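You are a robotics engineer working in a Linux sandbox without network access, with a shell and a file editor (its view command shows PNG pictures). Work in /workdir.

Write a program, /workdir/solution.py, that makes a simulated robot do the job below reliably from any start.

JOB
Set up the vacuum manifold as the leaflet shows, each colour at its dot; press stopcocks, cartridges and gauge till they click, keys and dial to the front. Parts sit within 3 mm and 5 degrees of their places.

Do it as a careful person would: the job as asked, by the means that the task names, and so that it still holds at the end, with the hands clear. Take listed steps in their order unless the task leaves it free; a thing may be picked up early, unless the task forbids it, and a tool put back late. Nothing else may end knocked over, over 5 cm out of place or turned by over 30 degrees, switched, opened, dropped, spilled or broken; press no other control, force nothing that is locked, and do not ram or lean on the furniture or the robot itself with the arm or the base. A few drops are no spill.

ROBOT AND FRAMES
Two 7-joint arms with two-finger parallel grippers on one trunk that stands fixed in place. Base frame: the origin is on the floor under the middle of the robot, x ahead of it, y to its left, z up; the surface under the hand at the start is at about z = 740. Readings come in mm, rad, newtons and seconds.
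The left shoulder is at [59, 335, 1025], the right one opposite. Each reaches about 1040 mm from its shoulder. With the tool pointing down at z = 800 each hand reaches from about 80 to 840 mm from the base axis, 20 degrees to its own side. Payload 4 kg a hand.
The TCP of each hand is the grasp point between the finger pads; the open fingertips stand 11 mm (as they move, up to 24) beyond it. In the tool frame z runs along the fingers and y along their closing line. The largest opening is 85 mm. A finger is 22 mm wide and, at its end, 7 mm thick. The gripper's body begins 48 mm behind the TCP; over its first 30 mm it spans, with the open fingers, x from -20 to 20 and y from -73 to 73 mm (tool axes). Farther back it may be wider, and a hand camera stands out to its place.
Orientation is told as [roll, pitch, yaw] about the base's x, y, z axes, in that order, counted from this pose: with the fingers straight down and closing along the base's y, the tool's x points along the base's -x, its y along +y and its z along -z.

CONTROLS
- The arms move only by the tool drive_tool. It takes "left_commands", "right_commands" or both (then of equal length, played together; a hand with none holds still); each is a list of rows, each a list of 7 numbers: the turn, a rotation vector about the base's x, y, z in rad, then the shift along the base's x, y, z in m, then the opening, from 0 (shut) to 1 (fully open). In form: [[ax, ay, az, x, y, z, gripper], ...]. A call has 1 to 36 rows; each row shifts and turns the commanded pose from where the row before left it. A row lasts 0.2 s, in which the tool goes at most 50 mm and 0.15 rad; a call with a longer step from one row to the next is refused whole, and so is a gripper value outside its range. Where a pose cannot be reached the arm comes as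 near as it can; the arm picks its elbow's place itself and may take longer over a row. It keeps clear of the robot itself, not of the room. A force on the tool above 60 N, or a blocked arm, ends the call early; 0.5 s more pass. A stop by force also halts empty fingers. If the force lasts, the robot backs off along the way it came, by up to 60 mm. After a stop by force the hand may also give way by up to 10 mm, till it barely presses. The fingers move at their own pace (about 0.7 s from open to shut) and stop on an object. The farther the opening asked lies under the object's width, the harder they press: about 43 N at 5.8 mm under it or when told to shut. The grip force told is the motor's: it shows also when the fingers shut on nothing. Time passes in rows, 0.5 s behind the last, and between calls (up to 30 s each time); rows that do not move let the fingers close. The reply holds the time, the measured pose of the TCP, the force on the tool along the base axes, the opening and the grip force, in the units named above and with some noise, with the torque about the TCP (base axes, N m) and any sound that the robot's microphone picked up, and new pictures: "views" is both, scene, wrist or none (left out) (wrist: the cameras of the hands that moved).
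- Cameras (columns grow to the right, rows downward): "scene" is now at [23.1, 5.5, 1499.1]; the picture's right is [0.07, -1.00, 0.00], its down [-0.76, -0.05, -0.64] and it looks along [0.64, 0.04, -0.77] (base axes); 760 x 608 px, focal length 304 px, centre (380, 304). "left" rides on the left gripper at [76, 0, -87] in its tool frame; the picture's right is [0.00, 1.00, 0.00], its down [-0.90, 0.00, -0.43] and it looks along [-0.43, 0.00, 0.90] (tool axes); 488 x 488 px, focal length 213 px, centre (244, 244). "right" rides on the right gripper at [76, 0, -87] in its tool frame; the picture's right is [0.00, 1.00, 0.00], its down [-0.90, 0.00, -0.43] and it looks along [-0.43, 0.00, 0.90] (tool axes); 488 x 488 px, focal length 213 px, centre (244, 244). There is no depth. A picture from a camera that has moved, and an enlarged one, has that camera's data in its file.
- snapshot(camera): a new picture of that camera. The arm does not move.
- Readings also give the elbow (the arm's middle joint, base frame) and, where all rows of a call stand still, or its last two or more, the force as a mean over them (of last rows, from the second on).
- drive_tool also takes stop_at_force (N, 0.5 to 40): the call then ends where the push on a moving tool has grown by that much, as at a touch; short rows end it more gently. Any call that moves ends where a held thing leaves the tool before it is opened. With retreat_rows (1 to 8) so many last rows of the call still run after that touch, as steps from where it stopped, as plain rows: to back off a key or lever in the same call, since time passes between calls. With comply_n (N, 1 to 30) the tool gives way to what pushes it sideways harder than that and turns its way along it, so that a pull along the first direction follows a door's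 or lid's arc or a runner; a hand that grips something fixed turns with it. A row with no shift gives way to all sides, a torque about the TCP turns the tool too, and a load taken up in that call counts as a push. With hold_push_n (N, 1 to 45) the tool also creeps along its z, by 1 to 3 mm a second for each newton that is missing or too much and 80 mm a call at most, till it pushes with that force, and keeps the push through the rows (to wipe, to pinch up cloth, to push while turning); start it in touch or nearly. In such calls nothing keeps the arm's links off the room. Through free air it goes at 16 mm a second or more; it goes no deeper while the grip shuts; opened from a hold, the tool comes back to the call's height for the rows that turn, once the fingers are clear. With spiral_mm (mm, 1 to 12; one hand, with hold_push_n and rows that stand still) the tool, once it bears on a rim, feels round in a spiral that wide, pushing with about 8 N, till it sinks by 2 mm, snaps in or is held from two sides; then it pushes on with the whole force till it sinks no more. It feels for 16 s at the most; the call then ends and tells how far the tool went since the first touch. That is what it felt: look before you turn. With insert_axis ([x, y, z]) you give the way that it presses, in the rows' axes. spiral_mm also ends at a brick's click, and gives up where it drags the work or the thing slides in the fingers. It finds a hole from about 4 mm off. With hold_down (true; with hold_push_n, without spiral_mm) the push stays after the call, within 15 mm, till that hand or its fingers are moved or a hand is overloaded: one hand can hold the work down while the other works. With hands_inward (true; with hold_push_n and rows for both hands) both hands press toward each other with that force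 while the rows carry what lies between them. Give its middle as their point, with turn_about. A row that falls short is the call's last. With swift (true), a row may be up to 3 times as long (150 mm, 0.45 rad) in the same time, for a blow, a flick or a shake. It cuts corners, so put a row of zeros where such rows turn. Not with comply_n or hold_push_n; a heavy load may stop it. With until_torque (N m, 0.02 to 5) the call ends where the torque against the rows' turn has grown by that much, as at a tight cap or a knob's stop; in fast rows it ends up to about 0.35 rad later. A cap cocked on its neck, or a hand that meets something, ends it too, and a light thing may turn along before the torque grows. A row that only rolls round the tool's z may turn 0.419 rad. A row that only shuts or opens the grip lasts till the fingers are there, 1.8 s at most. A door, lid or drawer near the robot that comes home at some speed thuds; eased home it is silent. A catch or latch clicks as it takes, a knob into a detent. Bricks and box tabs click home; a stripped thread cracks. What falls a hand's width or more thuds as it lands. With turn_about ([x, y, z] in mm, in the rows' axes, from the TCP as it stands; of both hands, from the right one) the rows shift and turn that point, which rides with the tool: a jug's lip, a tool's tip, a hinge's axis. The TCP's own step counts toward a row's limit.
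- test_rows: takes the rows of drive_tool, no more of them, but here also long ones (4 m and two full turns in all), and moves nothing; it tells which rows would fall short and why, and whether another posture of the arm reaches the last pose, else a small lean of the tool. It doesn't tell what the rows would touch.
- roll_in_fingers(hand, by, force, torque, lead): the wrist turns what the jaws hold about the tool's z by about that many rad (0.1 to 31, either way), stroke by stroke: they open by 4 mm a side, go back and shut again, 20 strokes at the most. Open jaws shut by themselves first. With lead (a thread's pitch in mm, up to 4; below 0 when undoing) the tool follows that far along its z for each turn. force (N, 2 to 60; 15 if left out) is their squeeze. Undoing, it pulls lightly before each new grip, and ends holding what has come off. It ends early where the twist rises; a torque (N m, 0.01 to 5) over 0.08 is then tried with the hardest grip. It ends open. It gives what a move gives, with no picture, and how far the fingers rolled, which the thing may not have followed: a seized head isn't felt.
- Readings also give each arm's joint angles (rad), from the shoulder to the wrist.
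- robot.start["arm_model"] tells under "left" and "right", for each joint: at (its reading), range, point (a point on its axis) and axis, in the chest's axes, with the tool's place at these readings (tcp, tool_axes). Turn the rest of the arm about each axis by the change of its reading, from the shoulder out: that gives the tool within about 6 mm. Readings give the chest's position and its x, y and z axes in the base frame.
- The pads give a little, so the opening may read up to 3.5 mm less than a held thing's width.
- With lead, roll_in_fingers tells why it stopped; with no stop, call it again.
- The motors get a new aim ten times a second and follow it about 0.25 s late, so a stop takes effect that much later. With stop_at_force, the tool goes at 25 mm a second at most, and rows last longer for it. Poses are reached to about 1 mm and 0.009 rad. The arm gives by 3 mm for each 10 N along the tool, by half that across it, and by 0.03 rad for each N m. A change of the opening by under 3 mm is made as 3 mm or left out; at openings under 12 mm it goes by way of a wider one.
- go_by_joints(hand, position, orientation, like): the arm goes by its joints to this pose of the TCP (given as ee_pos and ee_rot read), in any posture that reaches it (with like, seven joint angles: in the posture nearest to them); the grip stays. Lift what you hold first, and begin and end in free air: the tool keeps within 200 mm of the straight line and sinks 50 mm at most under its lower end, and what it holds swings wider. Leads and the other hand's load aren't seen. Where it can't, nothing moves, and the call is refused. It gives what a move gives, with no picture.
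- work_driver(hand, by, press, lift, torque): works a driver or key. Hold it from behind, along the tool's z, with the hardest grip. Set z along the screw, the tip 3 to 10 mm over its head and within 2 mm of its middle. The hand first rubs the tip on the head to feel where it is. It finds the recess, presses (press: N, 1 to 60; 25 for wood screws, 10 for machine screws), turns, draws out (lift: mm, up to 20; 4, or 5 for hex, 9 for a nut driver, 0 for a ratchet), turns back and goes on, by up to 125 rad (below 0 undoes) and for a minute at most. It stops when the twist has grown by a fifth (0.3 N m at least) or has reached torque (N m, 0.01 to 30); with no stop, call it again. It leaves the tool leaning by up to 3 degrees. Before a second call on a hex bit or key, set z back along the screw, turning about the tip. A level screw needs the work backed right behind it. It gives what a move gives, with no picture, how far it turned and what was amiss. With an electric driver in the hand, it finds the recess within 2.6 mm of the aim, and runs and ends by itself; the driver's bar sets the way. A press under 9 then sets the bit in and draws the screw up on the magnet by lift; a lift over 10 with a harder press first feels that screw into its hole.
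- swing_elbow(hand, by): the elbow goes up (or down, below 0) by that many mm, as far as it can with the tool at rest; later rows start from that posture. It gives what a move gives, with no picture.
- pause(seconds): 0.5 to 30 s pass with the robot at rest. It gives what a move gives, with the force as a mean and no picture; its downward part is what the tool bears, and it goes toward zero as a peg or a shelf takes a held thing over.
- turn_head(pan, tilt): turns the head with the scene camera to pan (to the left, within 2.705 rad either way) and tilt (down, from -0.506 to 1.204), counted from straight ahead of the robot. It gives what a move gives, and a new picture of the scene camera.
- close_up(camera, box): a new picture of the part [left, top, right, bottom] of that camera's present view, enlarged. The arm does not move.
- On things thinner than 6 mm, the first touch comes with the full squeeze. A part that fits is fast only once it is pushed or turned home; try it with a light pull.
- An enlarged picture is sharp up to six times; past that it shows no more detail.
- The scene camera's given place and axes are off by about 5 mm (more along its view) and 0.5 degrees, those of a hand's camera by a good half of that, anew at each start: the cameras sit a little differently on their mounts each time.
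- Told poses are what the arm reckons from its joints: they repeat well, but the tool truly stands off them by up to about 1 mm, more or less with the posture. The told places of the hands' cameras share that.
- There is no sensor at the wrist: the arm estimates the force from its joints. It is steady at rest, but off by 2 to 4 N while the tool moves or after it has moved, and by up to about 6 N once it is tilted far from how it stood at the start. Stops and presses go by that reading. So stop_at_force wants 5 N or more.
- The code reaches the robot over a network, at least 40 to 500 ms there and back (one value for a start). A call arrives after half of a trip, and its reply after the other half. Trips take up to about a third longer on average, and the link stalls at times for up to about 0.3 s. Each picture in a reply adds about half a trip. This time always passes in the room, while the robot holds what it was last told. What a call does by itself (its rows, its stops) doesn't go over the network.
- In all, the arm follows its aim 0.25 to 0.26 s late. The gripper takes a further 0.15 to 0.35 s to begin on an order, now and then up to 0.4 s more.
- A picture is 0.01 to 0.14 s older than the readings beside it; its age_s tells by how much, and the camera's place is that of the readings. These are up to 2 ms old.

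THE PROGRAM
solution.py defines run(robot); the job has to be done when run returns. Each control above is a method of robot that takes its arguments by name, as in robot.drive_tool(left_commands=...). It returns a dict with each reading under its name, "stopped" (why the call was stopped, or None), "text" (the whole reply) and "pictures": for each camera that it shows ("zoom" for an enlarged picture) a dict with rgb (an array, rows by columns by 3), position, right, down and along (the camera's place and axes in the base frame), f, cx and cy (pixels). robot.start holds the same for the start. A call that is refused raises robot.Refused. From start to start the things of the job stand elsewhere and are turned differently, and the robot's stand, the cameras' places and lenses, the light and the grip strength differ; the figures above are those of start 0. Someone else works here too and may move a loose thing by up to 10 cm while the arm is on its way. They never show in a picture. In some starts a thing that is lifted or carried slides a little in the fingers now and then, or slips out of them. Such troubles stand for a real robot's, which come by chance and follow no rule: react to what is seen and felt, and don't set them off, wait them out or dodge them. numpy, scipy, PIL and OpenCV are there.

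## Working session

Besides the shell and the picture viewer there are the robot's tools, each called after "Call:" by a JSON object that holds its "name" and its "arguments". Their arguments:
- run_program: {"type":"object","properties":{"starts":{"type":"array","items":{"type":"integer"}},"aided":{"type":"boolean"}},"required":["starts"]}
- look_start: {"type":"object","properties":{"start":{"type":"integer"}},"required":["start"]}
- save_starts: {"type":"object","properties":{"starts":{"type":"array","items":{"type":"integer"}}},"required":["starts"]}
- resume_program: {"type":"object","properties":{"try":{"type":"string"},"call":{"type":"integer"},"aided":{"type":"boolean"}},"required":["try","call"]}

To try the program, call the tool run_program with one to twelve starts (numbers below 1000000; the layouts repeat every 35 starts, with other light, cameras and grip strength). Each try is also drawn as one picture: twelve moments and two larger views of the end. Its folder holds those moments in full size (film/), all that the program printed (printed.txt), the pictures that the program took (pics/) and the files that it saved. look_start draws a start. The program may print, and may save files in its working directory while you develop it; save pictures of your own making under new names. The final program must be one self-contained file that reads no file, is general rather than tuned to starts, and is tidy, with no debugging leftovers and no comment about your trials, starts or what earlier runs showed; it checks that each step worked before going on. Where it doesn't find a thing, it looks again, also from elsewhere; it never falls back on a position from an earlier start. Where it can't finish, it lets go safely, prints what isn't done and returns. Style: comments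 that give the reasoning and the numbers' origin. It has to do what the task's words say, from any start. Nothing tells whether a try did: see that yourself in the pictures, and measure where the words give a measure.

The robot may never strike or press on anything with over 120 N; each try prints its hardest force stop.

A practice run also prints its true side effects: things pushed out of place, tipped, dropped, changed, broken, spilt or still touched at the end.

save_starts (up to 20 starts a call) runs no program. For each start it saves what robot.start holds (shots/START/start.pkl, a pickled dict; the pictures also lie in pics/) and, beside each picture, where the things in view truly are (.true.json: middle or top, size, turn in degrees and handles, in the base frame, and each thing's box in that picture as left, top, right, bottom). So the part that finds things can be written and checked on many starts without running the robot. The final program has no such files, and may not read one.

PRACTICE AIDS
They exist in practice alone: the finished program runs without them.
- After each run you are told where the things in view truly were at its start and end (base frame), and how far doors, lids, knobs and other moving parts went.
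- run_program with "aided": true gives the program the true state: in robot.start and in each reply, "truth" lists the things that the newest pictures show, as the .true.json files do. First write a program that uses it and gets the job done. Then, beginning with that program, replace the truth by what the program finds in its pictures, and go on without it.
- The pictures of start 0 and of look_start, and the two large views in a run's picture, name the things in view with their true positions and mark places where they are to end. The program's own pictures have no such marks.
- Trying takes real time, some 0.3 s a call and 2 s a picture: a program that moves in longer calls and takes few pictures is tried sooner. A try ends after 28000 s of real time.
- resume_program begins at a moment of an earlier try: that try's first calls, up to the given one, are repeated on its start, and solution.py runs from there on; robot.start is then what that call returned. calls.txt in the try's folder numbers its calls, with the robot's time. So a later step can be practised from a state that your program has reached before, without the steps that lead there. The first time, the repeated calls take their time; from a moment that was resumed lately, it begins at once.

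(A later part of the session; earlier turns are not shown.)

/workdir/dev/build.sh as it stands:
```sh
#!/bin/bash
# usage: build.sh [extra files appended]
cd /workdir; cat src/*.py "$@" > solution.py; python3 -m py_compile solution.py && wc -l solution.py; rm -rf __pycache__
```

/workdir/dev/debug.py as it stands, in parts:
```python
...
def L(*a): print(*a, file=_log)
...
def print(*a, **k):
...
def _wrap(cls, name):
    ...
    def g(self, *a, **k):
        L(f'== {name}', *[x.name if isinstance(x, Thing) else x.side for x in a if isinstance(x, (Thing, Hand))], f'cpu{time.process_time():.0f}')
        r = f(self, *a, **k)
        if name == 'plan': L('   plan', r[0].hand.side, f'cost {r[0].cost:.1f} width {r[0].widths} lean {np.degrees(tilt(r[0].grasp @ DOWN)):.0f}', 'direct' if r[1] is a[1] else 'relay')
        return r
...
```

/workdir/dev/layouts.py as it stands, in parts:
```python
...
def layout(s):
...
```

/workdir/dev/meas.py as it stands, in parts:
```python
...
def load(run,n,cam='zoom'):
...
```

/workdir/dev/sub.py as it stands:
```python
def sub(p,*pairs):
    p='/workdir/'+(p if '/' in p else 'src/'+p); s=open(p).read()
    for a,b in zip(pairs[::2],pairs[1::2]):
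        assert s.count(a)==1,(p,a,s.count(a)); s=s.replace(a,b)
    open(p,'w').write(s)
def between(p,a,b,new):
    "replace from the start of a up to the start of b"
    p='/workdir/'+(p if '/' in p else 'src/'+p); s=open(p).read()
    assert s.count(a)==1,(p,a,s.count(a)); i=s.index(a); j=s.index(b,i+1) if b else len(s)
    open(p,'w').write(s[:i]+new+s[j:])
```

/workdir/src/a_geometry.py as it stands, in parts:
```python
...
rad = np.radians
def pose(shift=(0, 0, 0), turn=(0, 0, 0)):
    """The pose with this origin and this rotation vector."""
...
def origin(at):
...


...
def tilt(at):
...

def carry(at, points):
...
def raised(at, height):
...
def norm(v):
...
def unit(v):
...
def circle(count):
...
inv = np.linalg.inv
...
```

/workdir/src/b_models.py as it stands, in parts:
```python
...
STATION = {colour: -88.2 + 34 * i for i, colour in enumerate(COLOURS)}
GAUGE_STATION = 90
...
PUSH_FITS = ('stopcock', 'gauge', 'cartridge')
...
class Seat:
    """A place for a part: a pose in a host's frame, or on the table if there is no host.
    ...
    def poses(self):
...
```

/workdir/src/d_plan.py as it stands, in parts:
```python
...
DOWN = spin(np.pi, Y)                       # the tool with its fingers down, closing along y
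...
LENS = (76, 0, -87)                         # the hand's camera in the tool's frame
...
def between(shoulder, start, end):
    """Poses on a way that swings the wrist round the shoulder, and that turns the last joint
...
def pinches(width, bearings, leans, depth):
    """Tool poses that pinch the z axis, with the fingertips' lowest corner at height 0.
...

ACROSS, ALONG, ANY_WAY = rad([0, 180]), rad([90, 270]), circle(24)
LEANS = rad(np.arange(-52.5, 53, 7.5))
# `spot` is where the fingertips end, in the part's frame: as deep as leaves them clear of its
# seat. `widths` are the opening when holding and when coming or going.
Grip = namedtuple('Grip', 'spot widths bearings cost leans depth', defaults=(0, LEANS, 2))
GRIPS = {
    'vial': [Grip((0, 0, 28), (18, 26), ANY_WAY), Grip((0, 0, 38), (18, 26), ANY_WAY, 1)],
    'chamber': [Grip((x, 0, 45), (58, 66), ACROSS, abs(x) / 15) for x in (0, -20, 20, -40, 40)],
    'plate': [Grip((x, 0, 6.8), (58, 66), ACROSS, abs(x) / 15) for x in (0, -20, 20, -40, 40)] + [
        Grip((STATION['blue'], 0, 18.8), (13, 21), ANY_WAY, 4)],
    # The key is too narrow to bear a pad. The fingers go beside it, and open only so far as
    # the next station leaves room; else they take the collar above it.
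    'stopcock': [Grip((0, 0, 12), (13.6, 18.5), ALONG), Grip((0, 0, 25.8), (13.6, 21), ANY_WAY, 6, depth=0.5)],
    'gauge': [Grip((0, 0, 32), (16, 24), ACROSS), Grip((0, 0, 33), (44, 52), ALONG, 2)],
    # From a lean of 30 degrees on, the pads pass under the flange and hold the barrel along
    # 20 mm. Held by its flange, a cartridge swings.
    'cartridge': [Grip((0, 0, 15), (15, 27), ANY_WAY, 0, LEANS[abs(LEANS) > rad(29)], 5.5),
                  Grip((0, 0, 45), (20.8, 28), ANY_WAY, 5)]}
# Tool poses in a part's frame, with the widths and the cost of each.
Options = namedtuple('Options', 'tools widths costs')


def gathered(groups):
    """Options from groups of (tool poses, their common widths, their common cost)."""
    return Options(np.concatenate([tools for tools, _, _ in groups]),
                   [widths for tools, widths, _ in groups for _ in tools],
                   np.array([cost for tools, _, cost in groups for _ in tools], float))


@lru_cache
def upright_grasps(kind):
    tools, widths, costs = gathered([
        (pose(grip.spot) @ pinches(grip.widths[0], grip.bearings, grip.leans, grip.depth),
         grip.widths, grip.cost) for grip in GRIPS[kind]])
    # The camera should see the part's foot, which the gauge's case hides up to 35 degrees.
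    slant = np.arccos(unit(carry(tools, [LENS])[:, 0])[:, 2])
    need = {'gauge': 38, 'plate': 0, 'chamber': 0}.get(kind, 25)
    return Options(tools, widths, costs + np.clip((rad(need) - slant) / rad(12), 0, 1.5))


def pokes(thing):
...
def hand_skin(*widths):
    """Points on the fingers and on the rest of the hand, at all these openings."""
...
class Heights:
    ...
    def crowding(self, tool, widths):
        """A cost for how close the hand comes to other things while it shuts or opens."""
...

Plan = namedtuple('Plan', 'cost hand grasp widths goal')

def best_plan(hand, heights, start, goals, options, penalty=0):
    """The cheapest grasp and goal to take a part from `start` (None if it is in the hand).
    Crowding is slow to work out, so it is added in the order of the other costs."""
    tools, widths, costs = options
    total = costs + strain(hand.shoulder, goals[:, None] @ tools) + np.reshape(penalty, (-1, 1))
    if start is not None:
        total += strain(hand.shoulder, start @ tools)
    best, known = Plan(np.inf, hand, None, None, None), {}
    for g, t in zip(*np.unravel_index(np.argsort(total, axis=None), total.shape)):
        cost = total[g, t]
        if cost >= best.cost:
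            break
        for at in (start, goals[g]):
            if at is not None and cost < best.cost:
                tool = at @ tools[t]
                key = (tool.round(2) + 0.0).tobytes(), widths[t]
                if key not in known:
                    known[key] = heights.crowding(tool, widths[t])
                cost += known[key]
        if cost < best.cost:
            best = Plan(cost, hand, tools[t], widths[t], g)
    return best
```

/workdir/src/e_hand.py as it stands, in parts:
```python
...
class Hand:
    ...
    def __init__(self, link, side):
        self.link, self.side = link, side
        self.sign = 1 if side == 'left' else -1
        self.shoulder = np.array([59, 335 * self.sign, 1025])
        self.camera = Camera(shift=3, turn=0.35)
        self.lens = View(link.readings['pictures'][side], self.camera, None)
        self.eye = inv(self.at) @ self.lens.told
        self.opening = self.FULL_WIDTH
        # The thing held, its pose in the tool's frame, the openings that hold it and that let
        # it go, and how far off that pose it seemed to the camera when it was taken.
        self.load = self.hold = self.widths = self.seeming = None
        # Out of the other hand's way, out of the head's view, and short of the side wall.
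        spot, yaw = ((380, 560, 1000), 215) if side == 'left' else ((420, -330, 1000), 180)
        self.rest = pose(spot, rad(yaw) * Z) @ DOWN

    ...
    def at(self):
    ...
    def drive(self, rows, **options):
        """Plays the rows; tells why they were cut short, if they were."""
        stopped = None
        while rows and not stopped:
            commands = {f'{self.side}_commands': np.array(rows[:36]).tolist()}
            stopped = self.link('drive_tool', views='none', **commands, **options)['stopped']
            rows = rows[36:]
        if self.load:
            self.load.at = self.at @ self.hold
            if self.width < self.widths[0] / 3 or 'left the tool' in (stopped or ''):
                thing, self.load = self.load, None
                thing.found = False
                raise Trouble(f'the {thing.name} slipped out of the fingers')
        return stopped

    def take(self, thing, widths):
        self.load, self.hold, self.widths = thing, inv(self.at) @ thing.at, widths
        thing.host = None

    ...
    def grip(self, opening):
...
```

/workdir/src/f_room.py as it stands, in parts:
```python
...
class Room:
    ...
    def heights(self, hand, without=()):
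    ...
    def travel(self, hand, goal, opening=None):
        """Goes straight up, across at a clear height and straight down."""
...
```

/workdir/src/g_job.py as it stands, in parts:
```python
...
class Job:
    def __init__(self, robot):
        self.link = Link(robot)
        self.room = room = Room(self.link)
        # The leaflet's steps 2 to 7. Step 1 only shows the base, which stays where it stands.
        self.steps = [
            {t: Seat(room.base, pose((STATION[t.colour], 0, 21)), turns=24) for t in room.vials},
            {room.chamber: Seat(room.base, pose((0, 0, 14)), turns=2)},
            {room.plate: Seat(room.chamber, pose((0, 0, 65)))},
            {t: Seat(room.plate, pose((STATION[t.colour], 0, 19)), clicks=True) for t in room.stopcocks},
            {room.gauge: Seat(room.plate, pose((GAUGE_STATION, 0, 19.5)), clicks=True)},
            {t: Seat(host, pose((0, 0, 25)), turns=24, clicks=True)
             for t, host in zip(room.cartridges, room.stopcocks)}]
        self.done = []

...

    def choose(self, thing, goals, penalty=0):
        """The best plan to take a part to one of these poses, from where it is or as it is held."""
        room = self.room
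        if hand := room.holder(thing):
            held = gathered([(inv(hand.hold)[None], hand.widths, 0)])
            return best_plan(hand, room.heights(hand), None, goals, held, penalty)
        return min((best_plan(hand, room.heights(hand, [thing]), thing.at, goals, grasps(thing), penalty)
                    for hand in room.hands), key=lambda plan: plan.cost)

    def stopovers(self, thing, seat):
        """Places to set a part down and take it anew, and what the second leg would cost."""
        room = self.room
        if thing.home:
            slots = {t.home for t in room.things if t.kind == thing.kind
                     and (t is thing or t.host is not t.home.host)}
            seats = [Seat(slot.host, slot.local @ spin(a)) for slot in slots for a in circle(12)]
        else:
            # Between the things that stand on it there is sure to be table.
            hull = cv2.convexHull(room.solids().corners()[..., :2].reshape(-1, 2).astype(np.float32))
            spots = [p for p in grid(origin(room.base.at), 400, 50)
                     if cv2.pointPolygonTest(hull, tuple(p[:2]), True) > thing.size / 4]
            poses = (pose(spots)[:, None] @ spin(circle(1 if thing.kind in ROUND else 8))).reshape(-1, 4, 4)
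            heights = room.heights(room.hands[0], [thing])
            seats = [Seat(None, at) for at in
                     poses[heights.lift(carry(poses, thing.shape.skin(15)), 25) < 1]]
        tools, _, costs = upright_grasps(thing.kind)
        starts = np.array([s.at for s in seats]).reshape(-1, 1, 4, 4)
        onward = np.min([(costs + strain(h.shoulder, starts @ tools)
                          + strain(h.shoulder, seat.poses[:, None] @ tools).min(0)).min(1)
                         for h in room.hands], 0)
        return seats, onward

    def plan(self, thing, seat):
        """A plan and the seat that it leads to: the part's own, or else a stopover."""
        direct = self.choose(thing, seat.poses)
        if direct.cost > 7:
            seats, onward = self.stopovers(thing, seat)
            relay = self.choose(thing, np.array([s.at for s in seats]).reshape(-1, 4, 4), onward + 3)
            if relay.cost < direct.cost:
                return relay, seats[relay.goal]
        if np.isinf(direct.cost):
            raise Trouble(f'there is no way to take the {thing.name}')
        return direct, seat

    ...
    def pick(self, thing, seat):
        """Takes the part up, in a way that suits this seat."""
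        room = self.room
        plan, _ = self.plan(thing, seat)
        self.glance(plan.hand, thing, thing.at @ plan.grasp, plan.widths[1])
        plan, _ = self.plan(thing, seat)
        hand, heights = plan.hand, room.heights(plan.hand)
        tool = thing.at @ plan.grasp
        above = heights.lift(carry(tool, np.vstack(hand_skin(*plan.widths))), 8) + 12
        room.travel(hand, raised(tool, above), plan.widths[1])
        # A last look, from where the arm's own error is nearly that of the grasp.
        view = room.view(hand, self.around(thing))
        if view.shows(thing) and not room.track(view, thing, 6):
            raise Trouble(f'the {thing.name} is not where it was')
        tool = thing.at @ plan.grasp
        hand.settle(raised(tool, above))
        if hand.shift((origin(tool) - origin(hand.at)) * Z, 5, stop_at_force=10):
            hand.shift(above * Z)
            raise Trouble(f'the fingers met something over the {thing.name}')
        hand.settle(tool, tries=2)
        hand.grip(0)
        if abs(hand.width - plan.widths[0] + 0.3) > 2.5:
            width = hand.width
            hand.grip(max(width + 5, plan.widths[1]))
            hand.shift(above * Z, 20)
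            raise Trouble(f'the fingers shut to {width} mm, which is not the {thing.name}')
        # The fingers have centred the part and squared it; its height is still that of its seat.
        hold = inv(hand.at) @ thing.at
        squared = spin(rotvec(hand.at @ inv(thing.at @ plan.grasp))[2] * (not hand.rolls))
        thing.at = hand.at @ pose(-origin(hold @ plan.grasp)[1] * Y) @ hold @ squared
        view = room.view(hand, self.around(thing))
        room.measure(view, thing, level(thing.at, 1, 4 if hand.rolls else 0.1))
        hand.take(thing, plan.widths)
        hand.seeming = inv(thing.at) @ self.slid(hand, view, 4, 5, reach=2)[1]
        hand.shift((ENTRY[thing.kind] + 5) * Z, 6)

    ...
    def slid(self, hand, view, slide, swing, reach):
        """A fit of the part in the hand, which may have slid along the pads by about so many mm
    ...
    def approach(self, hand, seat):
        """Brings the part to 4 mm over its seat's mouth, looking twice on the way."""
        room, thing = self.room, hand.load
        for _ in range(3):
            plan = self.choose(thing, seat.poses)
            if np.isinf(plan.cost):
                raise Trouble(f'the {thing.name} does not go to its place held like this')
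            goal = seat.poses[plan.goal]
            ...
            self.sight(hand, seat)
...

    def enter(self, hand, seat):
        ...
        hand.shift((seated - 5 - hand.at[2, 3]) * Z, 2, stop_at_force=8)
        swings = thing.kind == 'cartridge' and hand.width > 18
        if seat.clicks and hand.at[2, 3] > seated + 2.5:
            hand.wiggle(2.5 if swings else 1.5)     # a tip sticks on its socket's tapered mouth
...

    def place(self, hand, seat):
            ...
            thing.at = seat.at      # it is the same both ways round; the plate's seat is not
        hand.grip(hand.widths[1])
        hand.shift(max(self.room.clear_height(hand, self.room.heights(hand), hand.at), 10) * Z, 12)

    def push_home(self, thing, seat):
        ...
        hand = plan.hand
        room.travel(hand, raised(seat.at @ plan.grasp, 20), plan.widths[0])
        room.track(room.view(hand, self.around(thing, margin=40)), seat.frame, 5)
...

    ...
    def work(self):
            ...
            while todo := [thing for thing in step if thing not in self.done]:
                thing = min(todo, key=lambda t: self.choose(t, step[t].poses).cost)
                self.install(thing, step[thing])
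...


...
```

```bash
cd /workdir && python3 - <<'E'
exec(open('/workdir/dev/sub.py').read())
between('d_plan.py','ACROSS, ALONG, ANY_WAY =','@lru_cache\ndef hand_skin','''ACROSS, ALONG, ANY_WAY = rad([0, 180]), rad([90, 270]), circle(24)
LEANS = rad(np.arange(-52.5, 53, 7.5))
# `spot` is where the fingertips end, in the part's frame: as deep as leaves them clear of its
# seat. `widths` are the opening when holding and when coming or going. In a grip that is not
# `firm` the part swings when it is pushed.
Grip = namedtuple('Grip', 'spot widths bearings cost leans depth firm', defaults=(0, LEANS, 2, True))
GRIPS = {
    'vial': [Grip((0, 0, 28), (18, 26), ANY_WAY), Grip((0, 0, 38), (18, 26), ANY_WAY, 1)],
    'chamber': [Grip((x, 0, 45), (58, 66), ACROSS, abs(x) / 15) for x in (0, -20, 20, -40, 40)],
    'plate': [Grip((x, 0, 6.8), (58, 66), ACROSS, abs(x) / 15) for x in (0, -20, 20, -40, 40)] + [
        Grip((STATION['blue'], 0, 18.8), (13, 21), ANY_WAY, 4)],
    # The key is too narrow to bear a pad. The fingers go beside it, and open only so far as
    # the next station leaves room; else they take the collar above it.
    'stopcock': [Grip((0, 0, 12), (13.6, 18.5), ALONG),
                 Grip((0, 0, 25.8), (13.6, 21), ANY_WAY, 1, depth=0.5, firm=False)],
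    'gauge': [Grip((0, 0, 32), (16, 24), ACROSS), Grip((0, 0, 33), (44, 52), ALONG, 2)],
    # From a lean of 30 degrees on, the pads pass under the flange and hold the barrel along
    # 20 mm; else they meet the flange alone.
    'cartridge': [Grip((0, 0, 15), (15, 27), ANY_WAY, 0, LEANS[abs(LEANS) > rad(29)], 5.5),
                  Grip((0, 0, 45), (20.8, 28), ANY_WAY, firm=False)]}
# Tool poses in a part's frame, with the grip and the cost of each.
Options = namedtuple('Options', 'tools grips costs')


def spread(grips):
    """All the tool poses that these grips allow."""
    groups = [pose(g.spot) @ pinches(g.widths[0], g.bearings, g.leans, g.depth) for g in grips]
    grips = [grip for grip, group in zip(grips, groups) for _ in group]
    return Options(np.concatenate(groups), grips, np.array([grip.cost for grip in grips], float))


@lru_cache
def upright_grasps(kind):
    tools, grips, costs = spread(GRIPS[kind])
    # The camera should see the part's foot, which the gauge's case hides up to 35 degrees.
    slant = np.arccos(unit(carry(tools, [LENS])[:, 0])[:, 2])
    need = {'gauge': 38, 'plate': 0, 'chamber': 0}.get(kind, 25)
    return Options(tools, grips, costs + np.clip((rad(need) - slant) / rad(12), 0, 1.5))


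def for_pushing(options):
    """The options with a cost on weak grips that about outweighs a stopover."""
    return options._replace(costs=options.costs + [9 * (not grip.firm) for grip in options.grips])


def pokes(thing):
    """Ways to press on a part's top: flat with shut fingers, or else with the edge of the
    fingertips, held 6 mm apart so that they bear on the rim and not in the bore."""
    top = (0, 0, thing.height)
    return spread([Grip(top, (0, 0), ANY_WAY, 0, rad([0]), 1),
                   Grip(top, (6, 6), ANY_WAY, 2, rad([-30, -15, 15, 30]), 0)])


def grasps(thing):
    return upright_grasps(thing.kind)


''')
sub('d_plan.py',"'cost hand grasp widths goal'","'cost hand grasp grip goal'",
 "    tools, widths, costs = options\n","    tools, grips, costs = options\n",
 "key = (tool.round(2) + 0.0).tobytes(), widths[t]","key = (tool.round(2) + 0.0).tobytes(), grips[t].widths",
 "heights.crowding(tool, widths[t])","heights.crowding(tool, grips[t].widths)",
 "Plan(cost, hand, tools[t], widths[t], g)","Plan(cost, hand, tools[t], grips[t], g)")
sub('e_hand.py',"""        # The thing held, its pose in the tool's frame, the openings that hold it and that let
        # it go, and how far off that pose it seemed to the camera when it was taken.
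        self.load = self.hold = self.widths = self.seeming = None""","""        # The thing held, its pose in the tool's frame, the kind of grip, and how far off that
        # pose it seemed to the camera when it was taken.
        self.load = self.hold = self.style = self.seeming = None""",
 "self.width < self.widths[0] / 3","self.width < self.style.widths[0] / 3",
 """    def take(self, thing, widths):
        self.load, self.hold, self.widths = thing, inv(self.at) @ thing.at, widths""","""    def take(self, thing, grip):
        self.load, self.hold, self.style = thing, inv(self.at) @ thing.at, grip""")
between('g_job.py',"    def choose(self, thing, goals","    def stopovers",'''    def choose(self, thing, seats, penalty=0):
        """The best plan to take a part to one of these seats, from where it is or as it is held."""
        room, holder = self.room, self.room.holder(thing)
        goals = seats[0].poses if len(seats) == 1 else np.array([seat.at for seat in seats])
        options = Options(inv(holder.hold)[None], [holder.style], np.zeros(1)) if holder else grasps(thing)
        if seats[0].clicks:
            options = for_pushing(options)
        return min((best_plan(hand, room.heights(hand, [thing]), None if holder else thing.at, goals, options, penalty)
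                    for hand in ([holder] if holder else room.hands)), key=lambda plan: plan.cost)

''')
sub('g_job.py',"        tools, _, costs = upright_grasps(thing.kind)\n","        tools, _, costs = for_pushing(upright_grasps(thing.kind))\n",
"""        direct = self.choose(thing, seat.poses)
        if direct.cost > 7:
            seats, onward = self.stopovers(thing, seat)
            relay = self.choose(thing, np.array([s.at for s in seats]).reshape(-1, 4, 4), onward + 3)
            if relay.cost < direct.cost:""","""        direct = self.choose(thing, [seat])
        if direct.cost > 9:
            seats, onward = self.stopovers(thing, seat)
            relay = self.choose(thing, seats, onward + 3) if len(seats) > 1 else direct
            if relay.cost < direct.cost:""",
"thing.at @ plan.grasp, plan.widths[1])\n        plan, _","thing.at @ plan.grasp, plan.grip.widths[1])\n        plan, _",
"""        hand, heights = plan.hand, room.heights(plan.hand)
""","""        hand, heights, (shut, open_) = plan.hand, room.heights(plan.hand), plan.grip.widths
""",
"hand_skin(*plan.widths)","hand_skin(shut, open_)",
"room.travel(hand, raised(tool, above), plan.widths[1])","room.travel(hand, raised(tool, above), open_)",
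"abs(hand.width - plan.widths[0] + 0.3)","abs(hand.width - shut + 0.3)",
"max(width + 5, plan.widths[1])","max(width + 5, open_)",
"""        hand.take(thing, plan.widths)
        hand.seeming = inv(thing.at) @ self.slid(hand, view, 4, 5, reach=2)[1]
""","""        hand.take(thing, plan.grip)
        for slide, swing in ((4, 5), (0.3, 0.4)):
            hand.seeming = inv(thing.at) @ self.slid(hand, view, slide, swing, reach=2)[1]
            if norm(origin(hand.seeming)) < 3.5 and tilt(hand.seeming) < rad(3):
                break
""",
"plan = self.choose(thing, seat.poses)\n            if np.isinf","plan = self.choose(thing, [seat])\n            if np.isinf",
"        swings = thing.kind == 'cartridge' and hand.width > 18\n","        swings = not hand.style.firm\n",
"hand.grip(hand.widths[1])","hand.grip(hand.style.widths[1])",
"raised(seat.at @ plan.grasp, 20), plan.widths[0])","raised(seat.at @ plan.grasp, 20), plan.grip.widths[0])",
"self.choose(t, step[t].poses).cost","self.choose(t, [step[t]]).cost",
"""            {room.gauge: Seat(room.plate, pose((GAUGE_STATION, 0, 19.5)), clicks=True)},
            {t: Seat(host, pose((0, 0, 25)), turns=24, clicks=True)
             for t, host in zip(room.cartridges, room.stopcocks)}]
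""","""            {room.gauge: Seat(room.plate, pose((GAUGE_STATION, 0, 19.5)), clicks=True)}]
        # Going from the gauge outward, the hand always has a free side to lean to.
        self.steps += [{t: Seat(host, pose((0, 0, 25)), turns=24, clicks=True)}
                       for t, host in zip(room.cartridges[::-1], room.stopcocks[::-1])]
""")
sub('dev/debug.py',"width {r[0].widths}","width {r[0].grip.widths}")
E
cat > dev/tplan.py <<'E'
from lib import *
from layouts import layout
import time,pickle
class Rb: Refused=Exception; start=pickle.load(open('/workdir/shots/0/start.pkl','rb'))
def world(s):
    job=Job(Rb); room=job.room; L=layout(s); by={t.name:t for t in room.things}
    for k,(p,a) in L.items():
        t=by[' '.join(k.split()[::-1])]; t.at=pose(p,a*Z); t.found=True
    by['gauge'].at=by['gauge'].at@pose((2,0,0))
    room.racks[0].at=by['green stopcock'].at@pose((100.2,0,-8.5)); room.racks[1].at=by['yellow cartridge'].at@pose((0,0,-8.5))
    for r in room.racks: r.found=True
    for t in room.things:
        if t.kind in PUSH_FITS: t.host=room.racks[t.kind=='cartridge']; t.home=Seat(t.host,inv(t.host.at)@t.at,24)
    room.leaflet.at=pose((max(p[0] for k,(p,a) in L.items() if abs(p[1])<200)+45,50,740),-np.pi/2*Z); room.leaflet.found=True
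    return job
def play(job,upto=None):
    room=job.room; out=[]
    for step in job.steps:
        while todo:=[t for t in step if t.found and t not in job.done]:
            t=min(todo,key=lambda t: job.choose(t,[step[t]]).cost)
            if t.kind==upto: return out
            for k in range(4):
                try: p,seat=job.plan(t,step[t])
                except Trouble: out.append(t.name+' NONE'); t.at,t.host=step[t].at,step[t].host; break
                out.append(f'{t.kind[:2] if t.kind in ("chamber",) else t.kind[0]}{p.hand.side[0].upper()}{p.cost:.0f}/{np.degrees(tilt(p.grasp@DOWN)):.0f}'+('' if p.grip is GRIPS[t.kind][0] else '*')+('' if seat is step[t] else '>'))
                t.at,t.host=(seat.poses[p.goal] if seat is step[t] else seat.at),seat.host
                if t.kind=='chamber' and seat.host: t.at=seat.at
                if seat is step[t]: break
            job.done.append(t)
    return out
if __name__=='__main__':
  for s in map(int,sys.argv[1:]):
    t0=time.time(); print(s,' '.join(play(world(s))),f'{time.time()-t0:.0f}s',flush=True)
E
(timeout 550 python3 dev/tplan.py $(seq 0 9) > /tmp/a.txt 2>&1 & timeout 550 python3 dev/tplan.py $(seq 10 19) > /tmp/b.txt 2>&1; wait; cat /tmp/a.txt /tmp/b.txt)
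```

```text
0 vL1/8 vR1/15 vL2/30 vR3/23 vL4/23 chL0/0 pL2/15 sL1/8 sL1/8 sR1/8 sR5/15 sR5/8*> sR3/8 gR0/8 cR4/0*> cR4/0*> cR4/0*> cR4/0*> cR1/30 cL5/30 cL6/38 cR4/0*> cR4/0*> cR4/0*> cR4/0*> 5s
1 vR0/0 vL0/0 vL0/0 vL0/15 vL2/30 chL0/0 pL2/8 sR0/0 sR0/8 sR1/8 sR3/8 sR7/38*> sL3/0 gR1/23 cR4/0*> cR4/0*> cR4/0*> cR4/0*> cR1/30 cR3/30 cR4/30 cR9/0* 4s
2 vL0/8 vL1/30 vL1/23 vR3/30 vL3/30 chL0/8 pL1/15 sL1/8 sL1/23 sL2/30 sL5/30 sR7/38*> sR4/8 gR0/15 cR9/53 cR3/30 cR3/30 cR4/30 cR5/23*> cR5/23*> cR5/23*> cR5/23*> 4s
3 vL0/0 vL1/23 vL1/30 vL3/30 vR4/38* chL0/0 pL0/0 sL0/0 sL0/0 sL0/0 sL3/0 sR7/38*> sL3/0 gL1/23 cR5/0*> cR5/0*> cR5/0*> cR5/0*> cL2/30 cL3/30 cL2/30 cR4/0*> cL1/30 4s
4 vL0/0 vL1/30 vL1/23 vL2/30 vR7/37* chL0/0 pL2/0 sL0/0 sL0/0 sL1/8 sL4/8 sR7/38*> sL3/0 gR2/30 cL7/53 cL3/30 cL3/30 cL2/30 cL3/38 4s
5 vL0/0 vL0/8 vL0/0 vL1/8 vL3/30 chL0/0 pL0/0 sR0/0 sL1/8 sL3/0 sR5/0 sR7/38*> sR3/0 gR0/15 cR9/0* cL2/38 cL3/38 cL3/38 cL5/45 4s
6 vL0/0 vL0/0 vL0/8 vL1/23 vR3/23 chL0/0 pL0/8 sL0/0 sL0/0 sL1/8 sR3/0> sL3/0 sR7/38*> sL3/0 gR1/23 cR4/15*> cR4/15*> cR4/15*> cR4/15*> cL2/30 cL3/30 cL3/38 cR5/15*> cL2/30 5s
7 vL0/7 vL1/15 vL1/23 vR2/30 vR4/45* chL0/0 pL5/23* sL1/8 sL1/15 sR3/8 sR6/23 sR7/38*> sR3/0 gR0/15 cR6/53 cR1/30 cR1/30 cR1/30 cR2/30 4s
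8 vL0/0 vR1/8 vL1/0 vR1/8 vL2/23 chL0/8 pL1/0 sL0/0 sL0/0 sL0/8 sL3/0 sR7/38*> sL3/0 gR1/15 cL9/53 cR2/30 cL2/30 cL1/30 cL2/30 4s
9 vL0/0 vL1/15 vL1/15 vL2/38 vR2/30 chL0/0 pL7/45* sL1/8 sL2/8 sR2/8 sR8/38 sR7/38*> sL3/8 gR1/15 cR4/0*> cR4/0*> cR4/0*> cR4/0*> cR2/30 cL3/30 cL3/45 cR5/0*> cL2/38 4s
10 vL0/0 vL0/0 vR2/15 vL2/30 vL3/15 chL0/15 pL1/15 sL0/0 sL0/0 sL0/0 sR3/8> sL3/0 sR7/38*> sL3/0 gR3/8 cR4/0*> cR4/0*> cR4/0*> cR4/0*> cR1/30 cL3/30 cL3/30 cR4/0*> cL1/30 5s
11 vL0/0 vL0/0 vL0/8 vL2/15 vL2/30 chL0/0 pL0/8 sL0/0 sL0/0 sL0/0 sL3/0 sR5/8*> sL3/0 gR2/30 cR4/0*> cR4/0*> cR4/0*> cR4/0*> cL1/30 cL1/30 cL1/30 cR4/0*> cL1/30 5s
12 vL0/0 vL0/8 vL0/8 vL0/8 vR2/30 chL0/8 pL0/0 sL0/0 sL0/0 sL1/8 sL4/8 sR5/8*> sL3/0 gR0/15 cR9/53 cR4/30 cR3/30 cL3/30 cR4/0*> cR4/0*> cR4/0*> cR4/0*> 5s
13 vL0/8 vL0/8 vL1/7 vL1/15 vR1/23 chL0/8 pL0/8 sL0/0 sL0/0 sL1/8 sL4/8 sR7/38*> sR3/0 gR0/15 cR9/53 cL1/30 cR1/30 cL2/30 cL3/38 4s
14 vL0/8 vR1/15 vL1/30 vL1/30 vL2/23 chL0/0 pL0/0 sL0/0 sL0/0 sL0/0 sL3/0 sR7/38*> sL3/0 gR1/15 cR4/0*> cR4/0*> cR4/0*> cR4/0*> cL1/30 cL2/30 cL2/30 cR4/0*> cL4/30 5s
15 vR0/0 vR0/8 vR0/0 vL1/30 vR3/15 chL0/8 pL0/15 sR0/0 sR0/0 sR3/0 sR3/0 sR7/38*> sR3/0 gR1/15 cR4/15*> cR4/15*> cR4/15*> cR4/15*> cR1/30 cR3/30 cR4/30 cR4/0*> cR4/0*> cR4/0*> cR4/0*> 6s
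16 vL0/0 vL0/0 vL0/15 vL0/0 vL1/15 chL0/8 pL1/8 sL0/0 sL0/0 sL0/0 sL4/8 sR7/38*> sR3/0 gR0/15 cR7/53 cR3/30 cR3/30 cR2/30 cR2/30 4s
17 vL0/0 vL0/0 vL0/0 vL2/30 vR2/30 chR0/15 pL4/0* sL0/0 sL1/8 sL1/8 sR4/23 sR7/38*> sR3/0 gR0/15 cR9/0* cL1/30 cR1/30 cR1/30 cR2/30 4s
18 vL0/0 vL0/0 vL0/0 vL0/0 vL3/38 chL0/0 pL5/15* sL1/8 sL1/8 sL1/15 sL5/15 sR7/38*> sL3/0 gR1/30 cL7/53 cL3/30 cL3/30 cL3/45 cL4/53 4s
19 vL0/8 vL0/8 vL0/8 vL1/15 vL2/30 chL0/8 pL0/8 sL1/23 sL1/23 sL4/15 sR4/15 sR7/38*> sL3/8 gL1/30 cR7/53 cL1/30 cR1/30 cR1/30 cR1/30 4s
```

```bash
cd /workdir && python3 - <<'E'
exec(open('/workdir/dev/sub.py').read())
between('g_job.py',"    def choose(self, thing, seats","    def stopovers",'''    def choose(self, thing, seats, penalty=0, start=None):
        """The best plan to take a part to one of these seats: from `start`, or else from where
        it is, or as it is held."""
        room, options = self.room, grasps(thing) if start is None else upright_grasps(thing.kind)
        hands = room.hands
        if start is None and (hand := room.holder(thing)):
            hands, options = [hand], Options(inv(hand.hold)[None], [hand.style], np.zeros(1))
        elif start is None:
            start = thing.at
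        if seats[0].clicks:
            options = for_pushing(options)
        goals = seats[0].poses if len(seats) == 1 else np.array([seat.at for seat in seats])
        return min((best_plan(hand, room.heights(hand, [thing]), start, goals, options, penalty)
                    for hand in hands), key=lambda plan: plan.cost)

''')
between('g_job.py',"        if direct.cost > 9:","        if np.isinf(direct.cost):",'''        seats, onward = self.stopovers(thing, seat) if direct.cost > 9 else ([], None)
        for _ in range(8 * (len(seats) > 1)):
            relay = self.choose(thing, seats, onward + 3)
            if relay.cost >= direct.cost:
                break
            # The second leg's cost was a guess that left crowding out.
            stop = seats[relay.goal]
            extra = self.choose(thing, [seat], start=stop.at).cost - onward[relay.goal]
            if extra < 4 and relay.cost + extra < direct.cost:
                return relay, stop
            onward[[norm(origin(s.at) - origin(stop.at)) < 1 for s in seats]] += max(extra, 1)
''')
E
(timeout 550 python3 dev/tplan.py $(seq 0 9) > /tmp/a.txt 2>&1 & timeout 550 python3 dev/tplan.py $(seq 10 19) > /tmp/b.txt 2>&1; wait; cat /tmp/a.txt /tmp/b.txt | sed 's/ v[^ ]*//g')
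```

```text
0 chL0/0 pL2/15 sL1/8 sL1/8 sR1/8 sR5/15 sR5/8*> sR3/8 gR0/8 cR9/8* cL3/30 cL4/38 cL6/38 cR10/15*> cL6/30 6s
1 chL0/0 pL2/8 sR0/0 sR0/8 sR1/8 sR3/8 sR7/38*> sL3/0 gR1/23 cR9/0* cR2/30 cR3/30 cR4/30 cR9/0* 4s
2 chL0/8 pL1/15 sL1/8 sL1/23 sL2/30 sL5/30 sR7/38*> sR3/8 gR0/15 cR9/53 cR3/30 cR3/30 cR4/30 cR11/30* 5s
3 chL0/0 pL0/0 sL0/0 sL0/0 sL0/0 sL3/0 sR7/38*> sL3/0 gL1/23 cL11/38* cL3/30 cL3/30 cL2/30 cL3/45 4s
4 chL0/0 pL2/0 sL0/0 sL0/0 sL1/8 sL4/8 sR7/38*> sL3/0 gR2/30 cL7/53 cL3/30 cL3/30 cL2/30 cL3/38 4s
5 chL0/0 pL0/0 sR0/0 sL1/8 sL3/0 sR5/0 sR7/38*> sR3/0 gR0/15 cR9/0* cL2/38 cL3/38 cL3/38 cL5/45 4s
6 chL0/0 pL0/8 sL0/0 sL0/0 sL1/8 sR3/0> sL3/0 sR7/38*> sL3/0 gR1/23 cR10/15* cL3/30 cL3/30 cL3/38 cL4/53 4s
7 chL0/0 pL5/23* sL1/8 sL1/15 sR3/8 sR6/23 sR7/38*> sR3/0 gR0/15 cR6/53 cR1/30 cR1/30 cR1/30 cR2/30 4s
8 chL0/8 pL1/0 sL0/0 sL0/0 sL0/8 sL3/0 sR7/38*> sL3/0 gR1/15 cL9/53 cR2/30 cL2/30 cL1/30 cL2/30 4s
9 chL0/0 pL7/45* sL1/8 sL2/8 sR2/8 sR8/38 sR7/38*> sL3/8 gR1/15 cR10/23* cL3/30 cL3/30 cL3/45 cL5/53 4s
10 chL0/15 pL1/15 sL0/0 sL0/0 sL0/0 sR3/8> sL3/0 sR7/38*> sL3/0 gR3/8 cR10/23* cL3/53 cL3/30 cL2/30 cL2/30 5s
11 chL0/0 pL0/8 sL0/0 sL0/0 sL0/0 sL3/0 sR5/8*> sL3/0 gR2/30 cR10/23* cL1/30 cL1/30 cL1/30 cL2/38 4s
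12 chL0/8 pL0/0 sL0/0 sL0/0 sL1/8 sL4/8 sR5/8*> sL3/0 gR0/15 cR9/53 cR4/30 cR3/30 cL3/30 cR10/23* 5s
13 chL0/8 pL0/8 sL0/0 sL0/0 sL1/8 sL4/8 sR7/38*> sR3/0 gR0/15 cR9/53 cL1/30 cR1/30 cL2/30 cL3/38 4s
14 chL0/0 pL0/0 sL0/0 sL0/0 sL0/0 sL3/0 sR7/38*> sL3/0 gR1/15 cL10/23* cL1/30 cL2/30 cL2/30 cL4/30 4s
15 chL0/8 pL0/15 sR0/0 sR0/0 sR3/0 sR3/0 sR7/38*> sR3/0 gR1/15 cR9/53 cR2/30 cR3/30 cR4/30 cR9/0* 6s
16 chL0/8 pL1/8 sL0/0 sL0/0 sL0/0 sL4/8 sR7/38*> sL3/0 gR0/15 cR7/53 cR3/30 cR3/30 cR2/30 cR2/30 4s
17 chR0/15 pL4/0* sL0/0 sL1/8 sL1/8 sR4/23 sR7/38*> sR3/0 gR0/15 cR9/0* cL1/30 cR1/30 cR1/30 cR2/30 4s
18 chL0/0 pL5/15* sL1/8 sL1/8 sL1/15 sL5/15 sR7/38*> sL3/0 gR1/30 cL7/53 cL3/30 cL3/30 cL3/45 cL4/53 4s
19 chL0/8 pL0/8 sL1/23 sL1/23 sL4/15 sR4/15 sR7/38*> sL3/8 gL1/30 cR7/53 cL1/30 cR1/30 cR1/30 cR1/30 4s
```

```bash
cd /workdir && dev/build.sh dev/debug.py
```

```text
1753 solution.py
```

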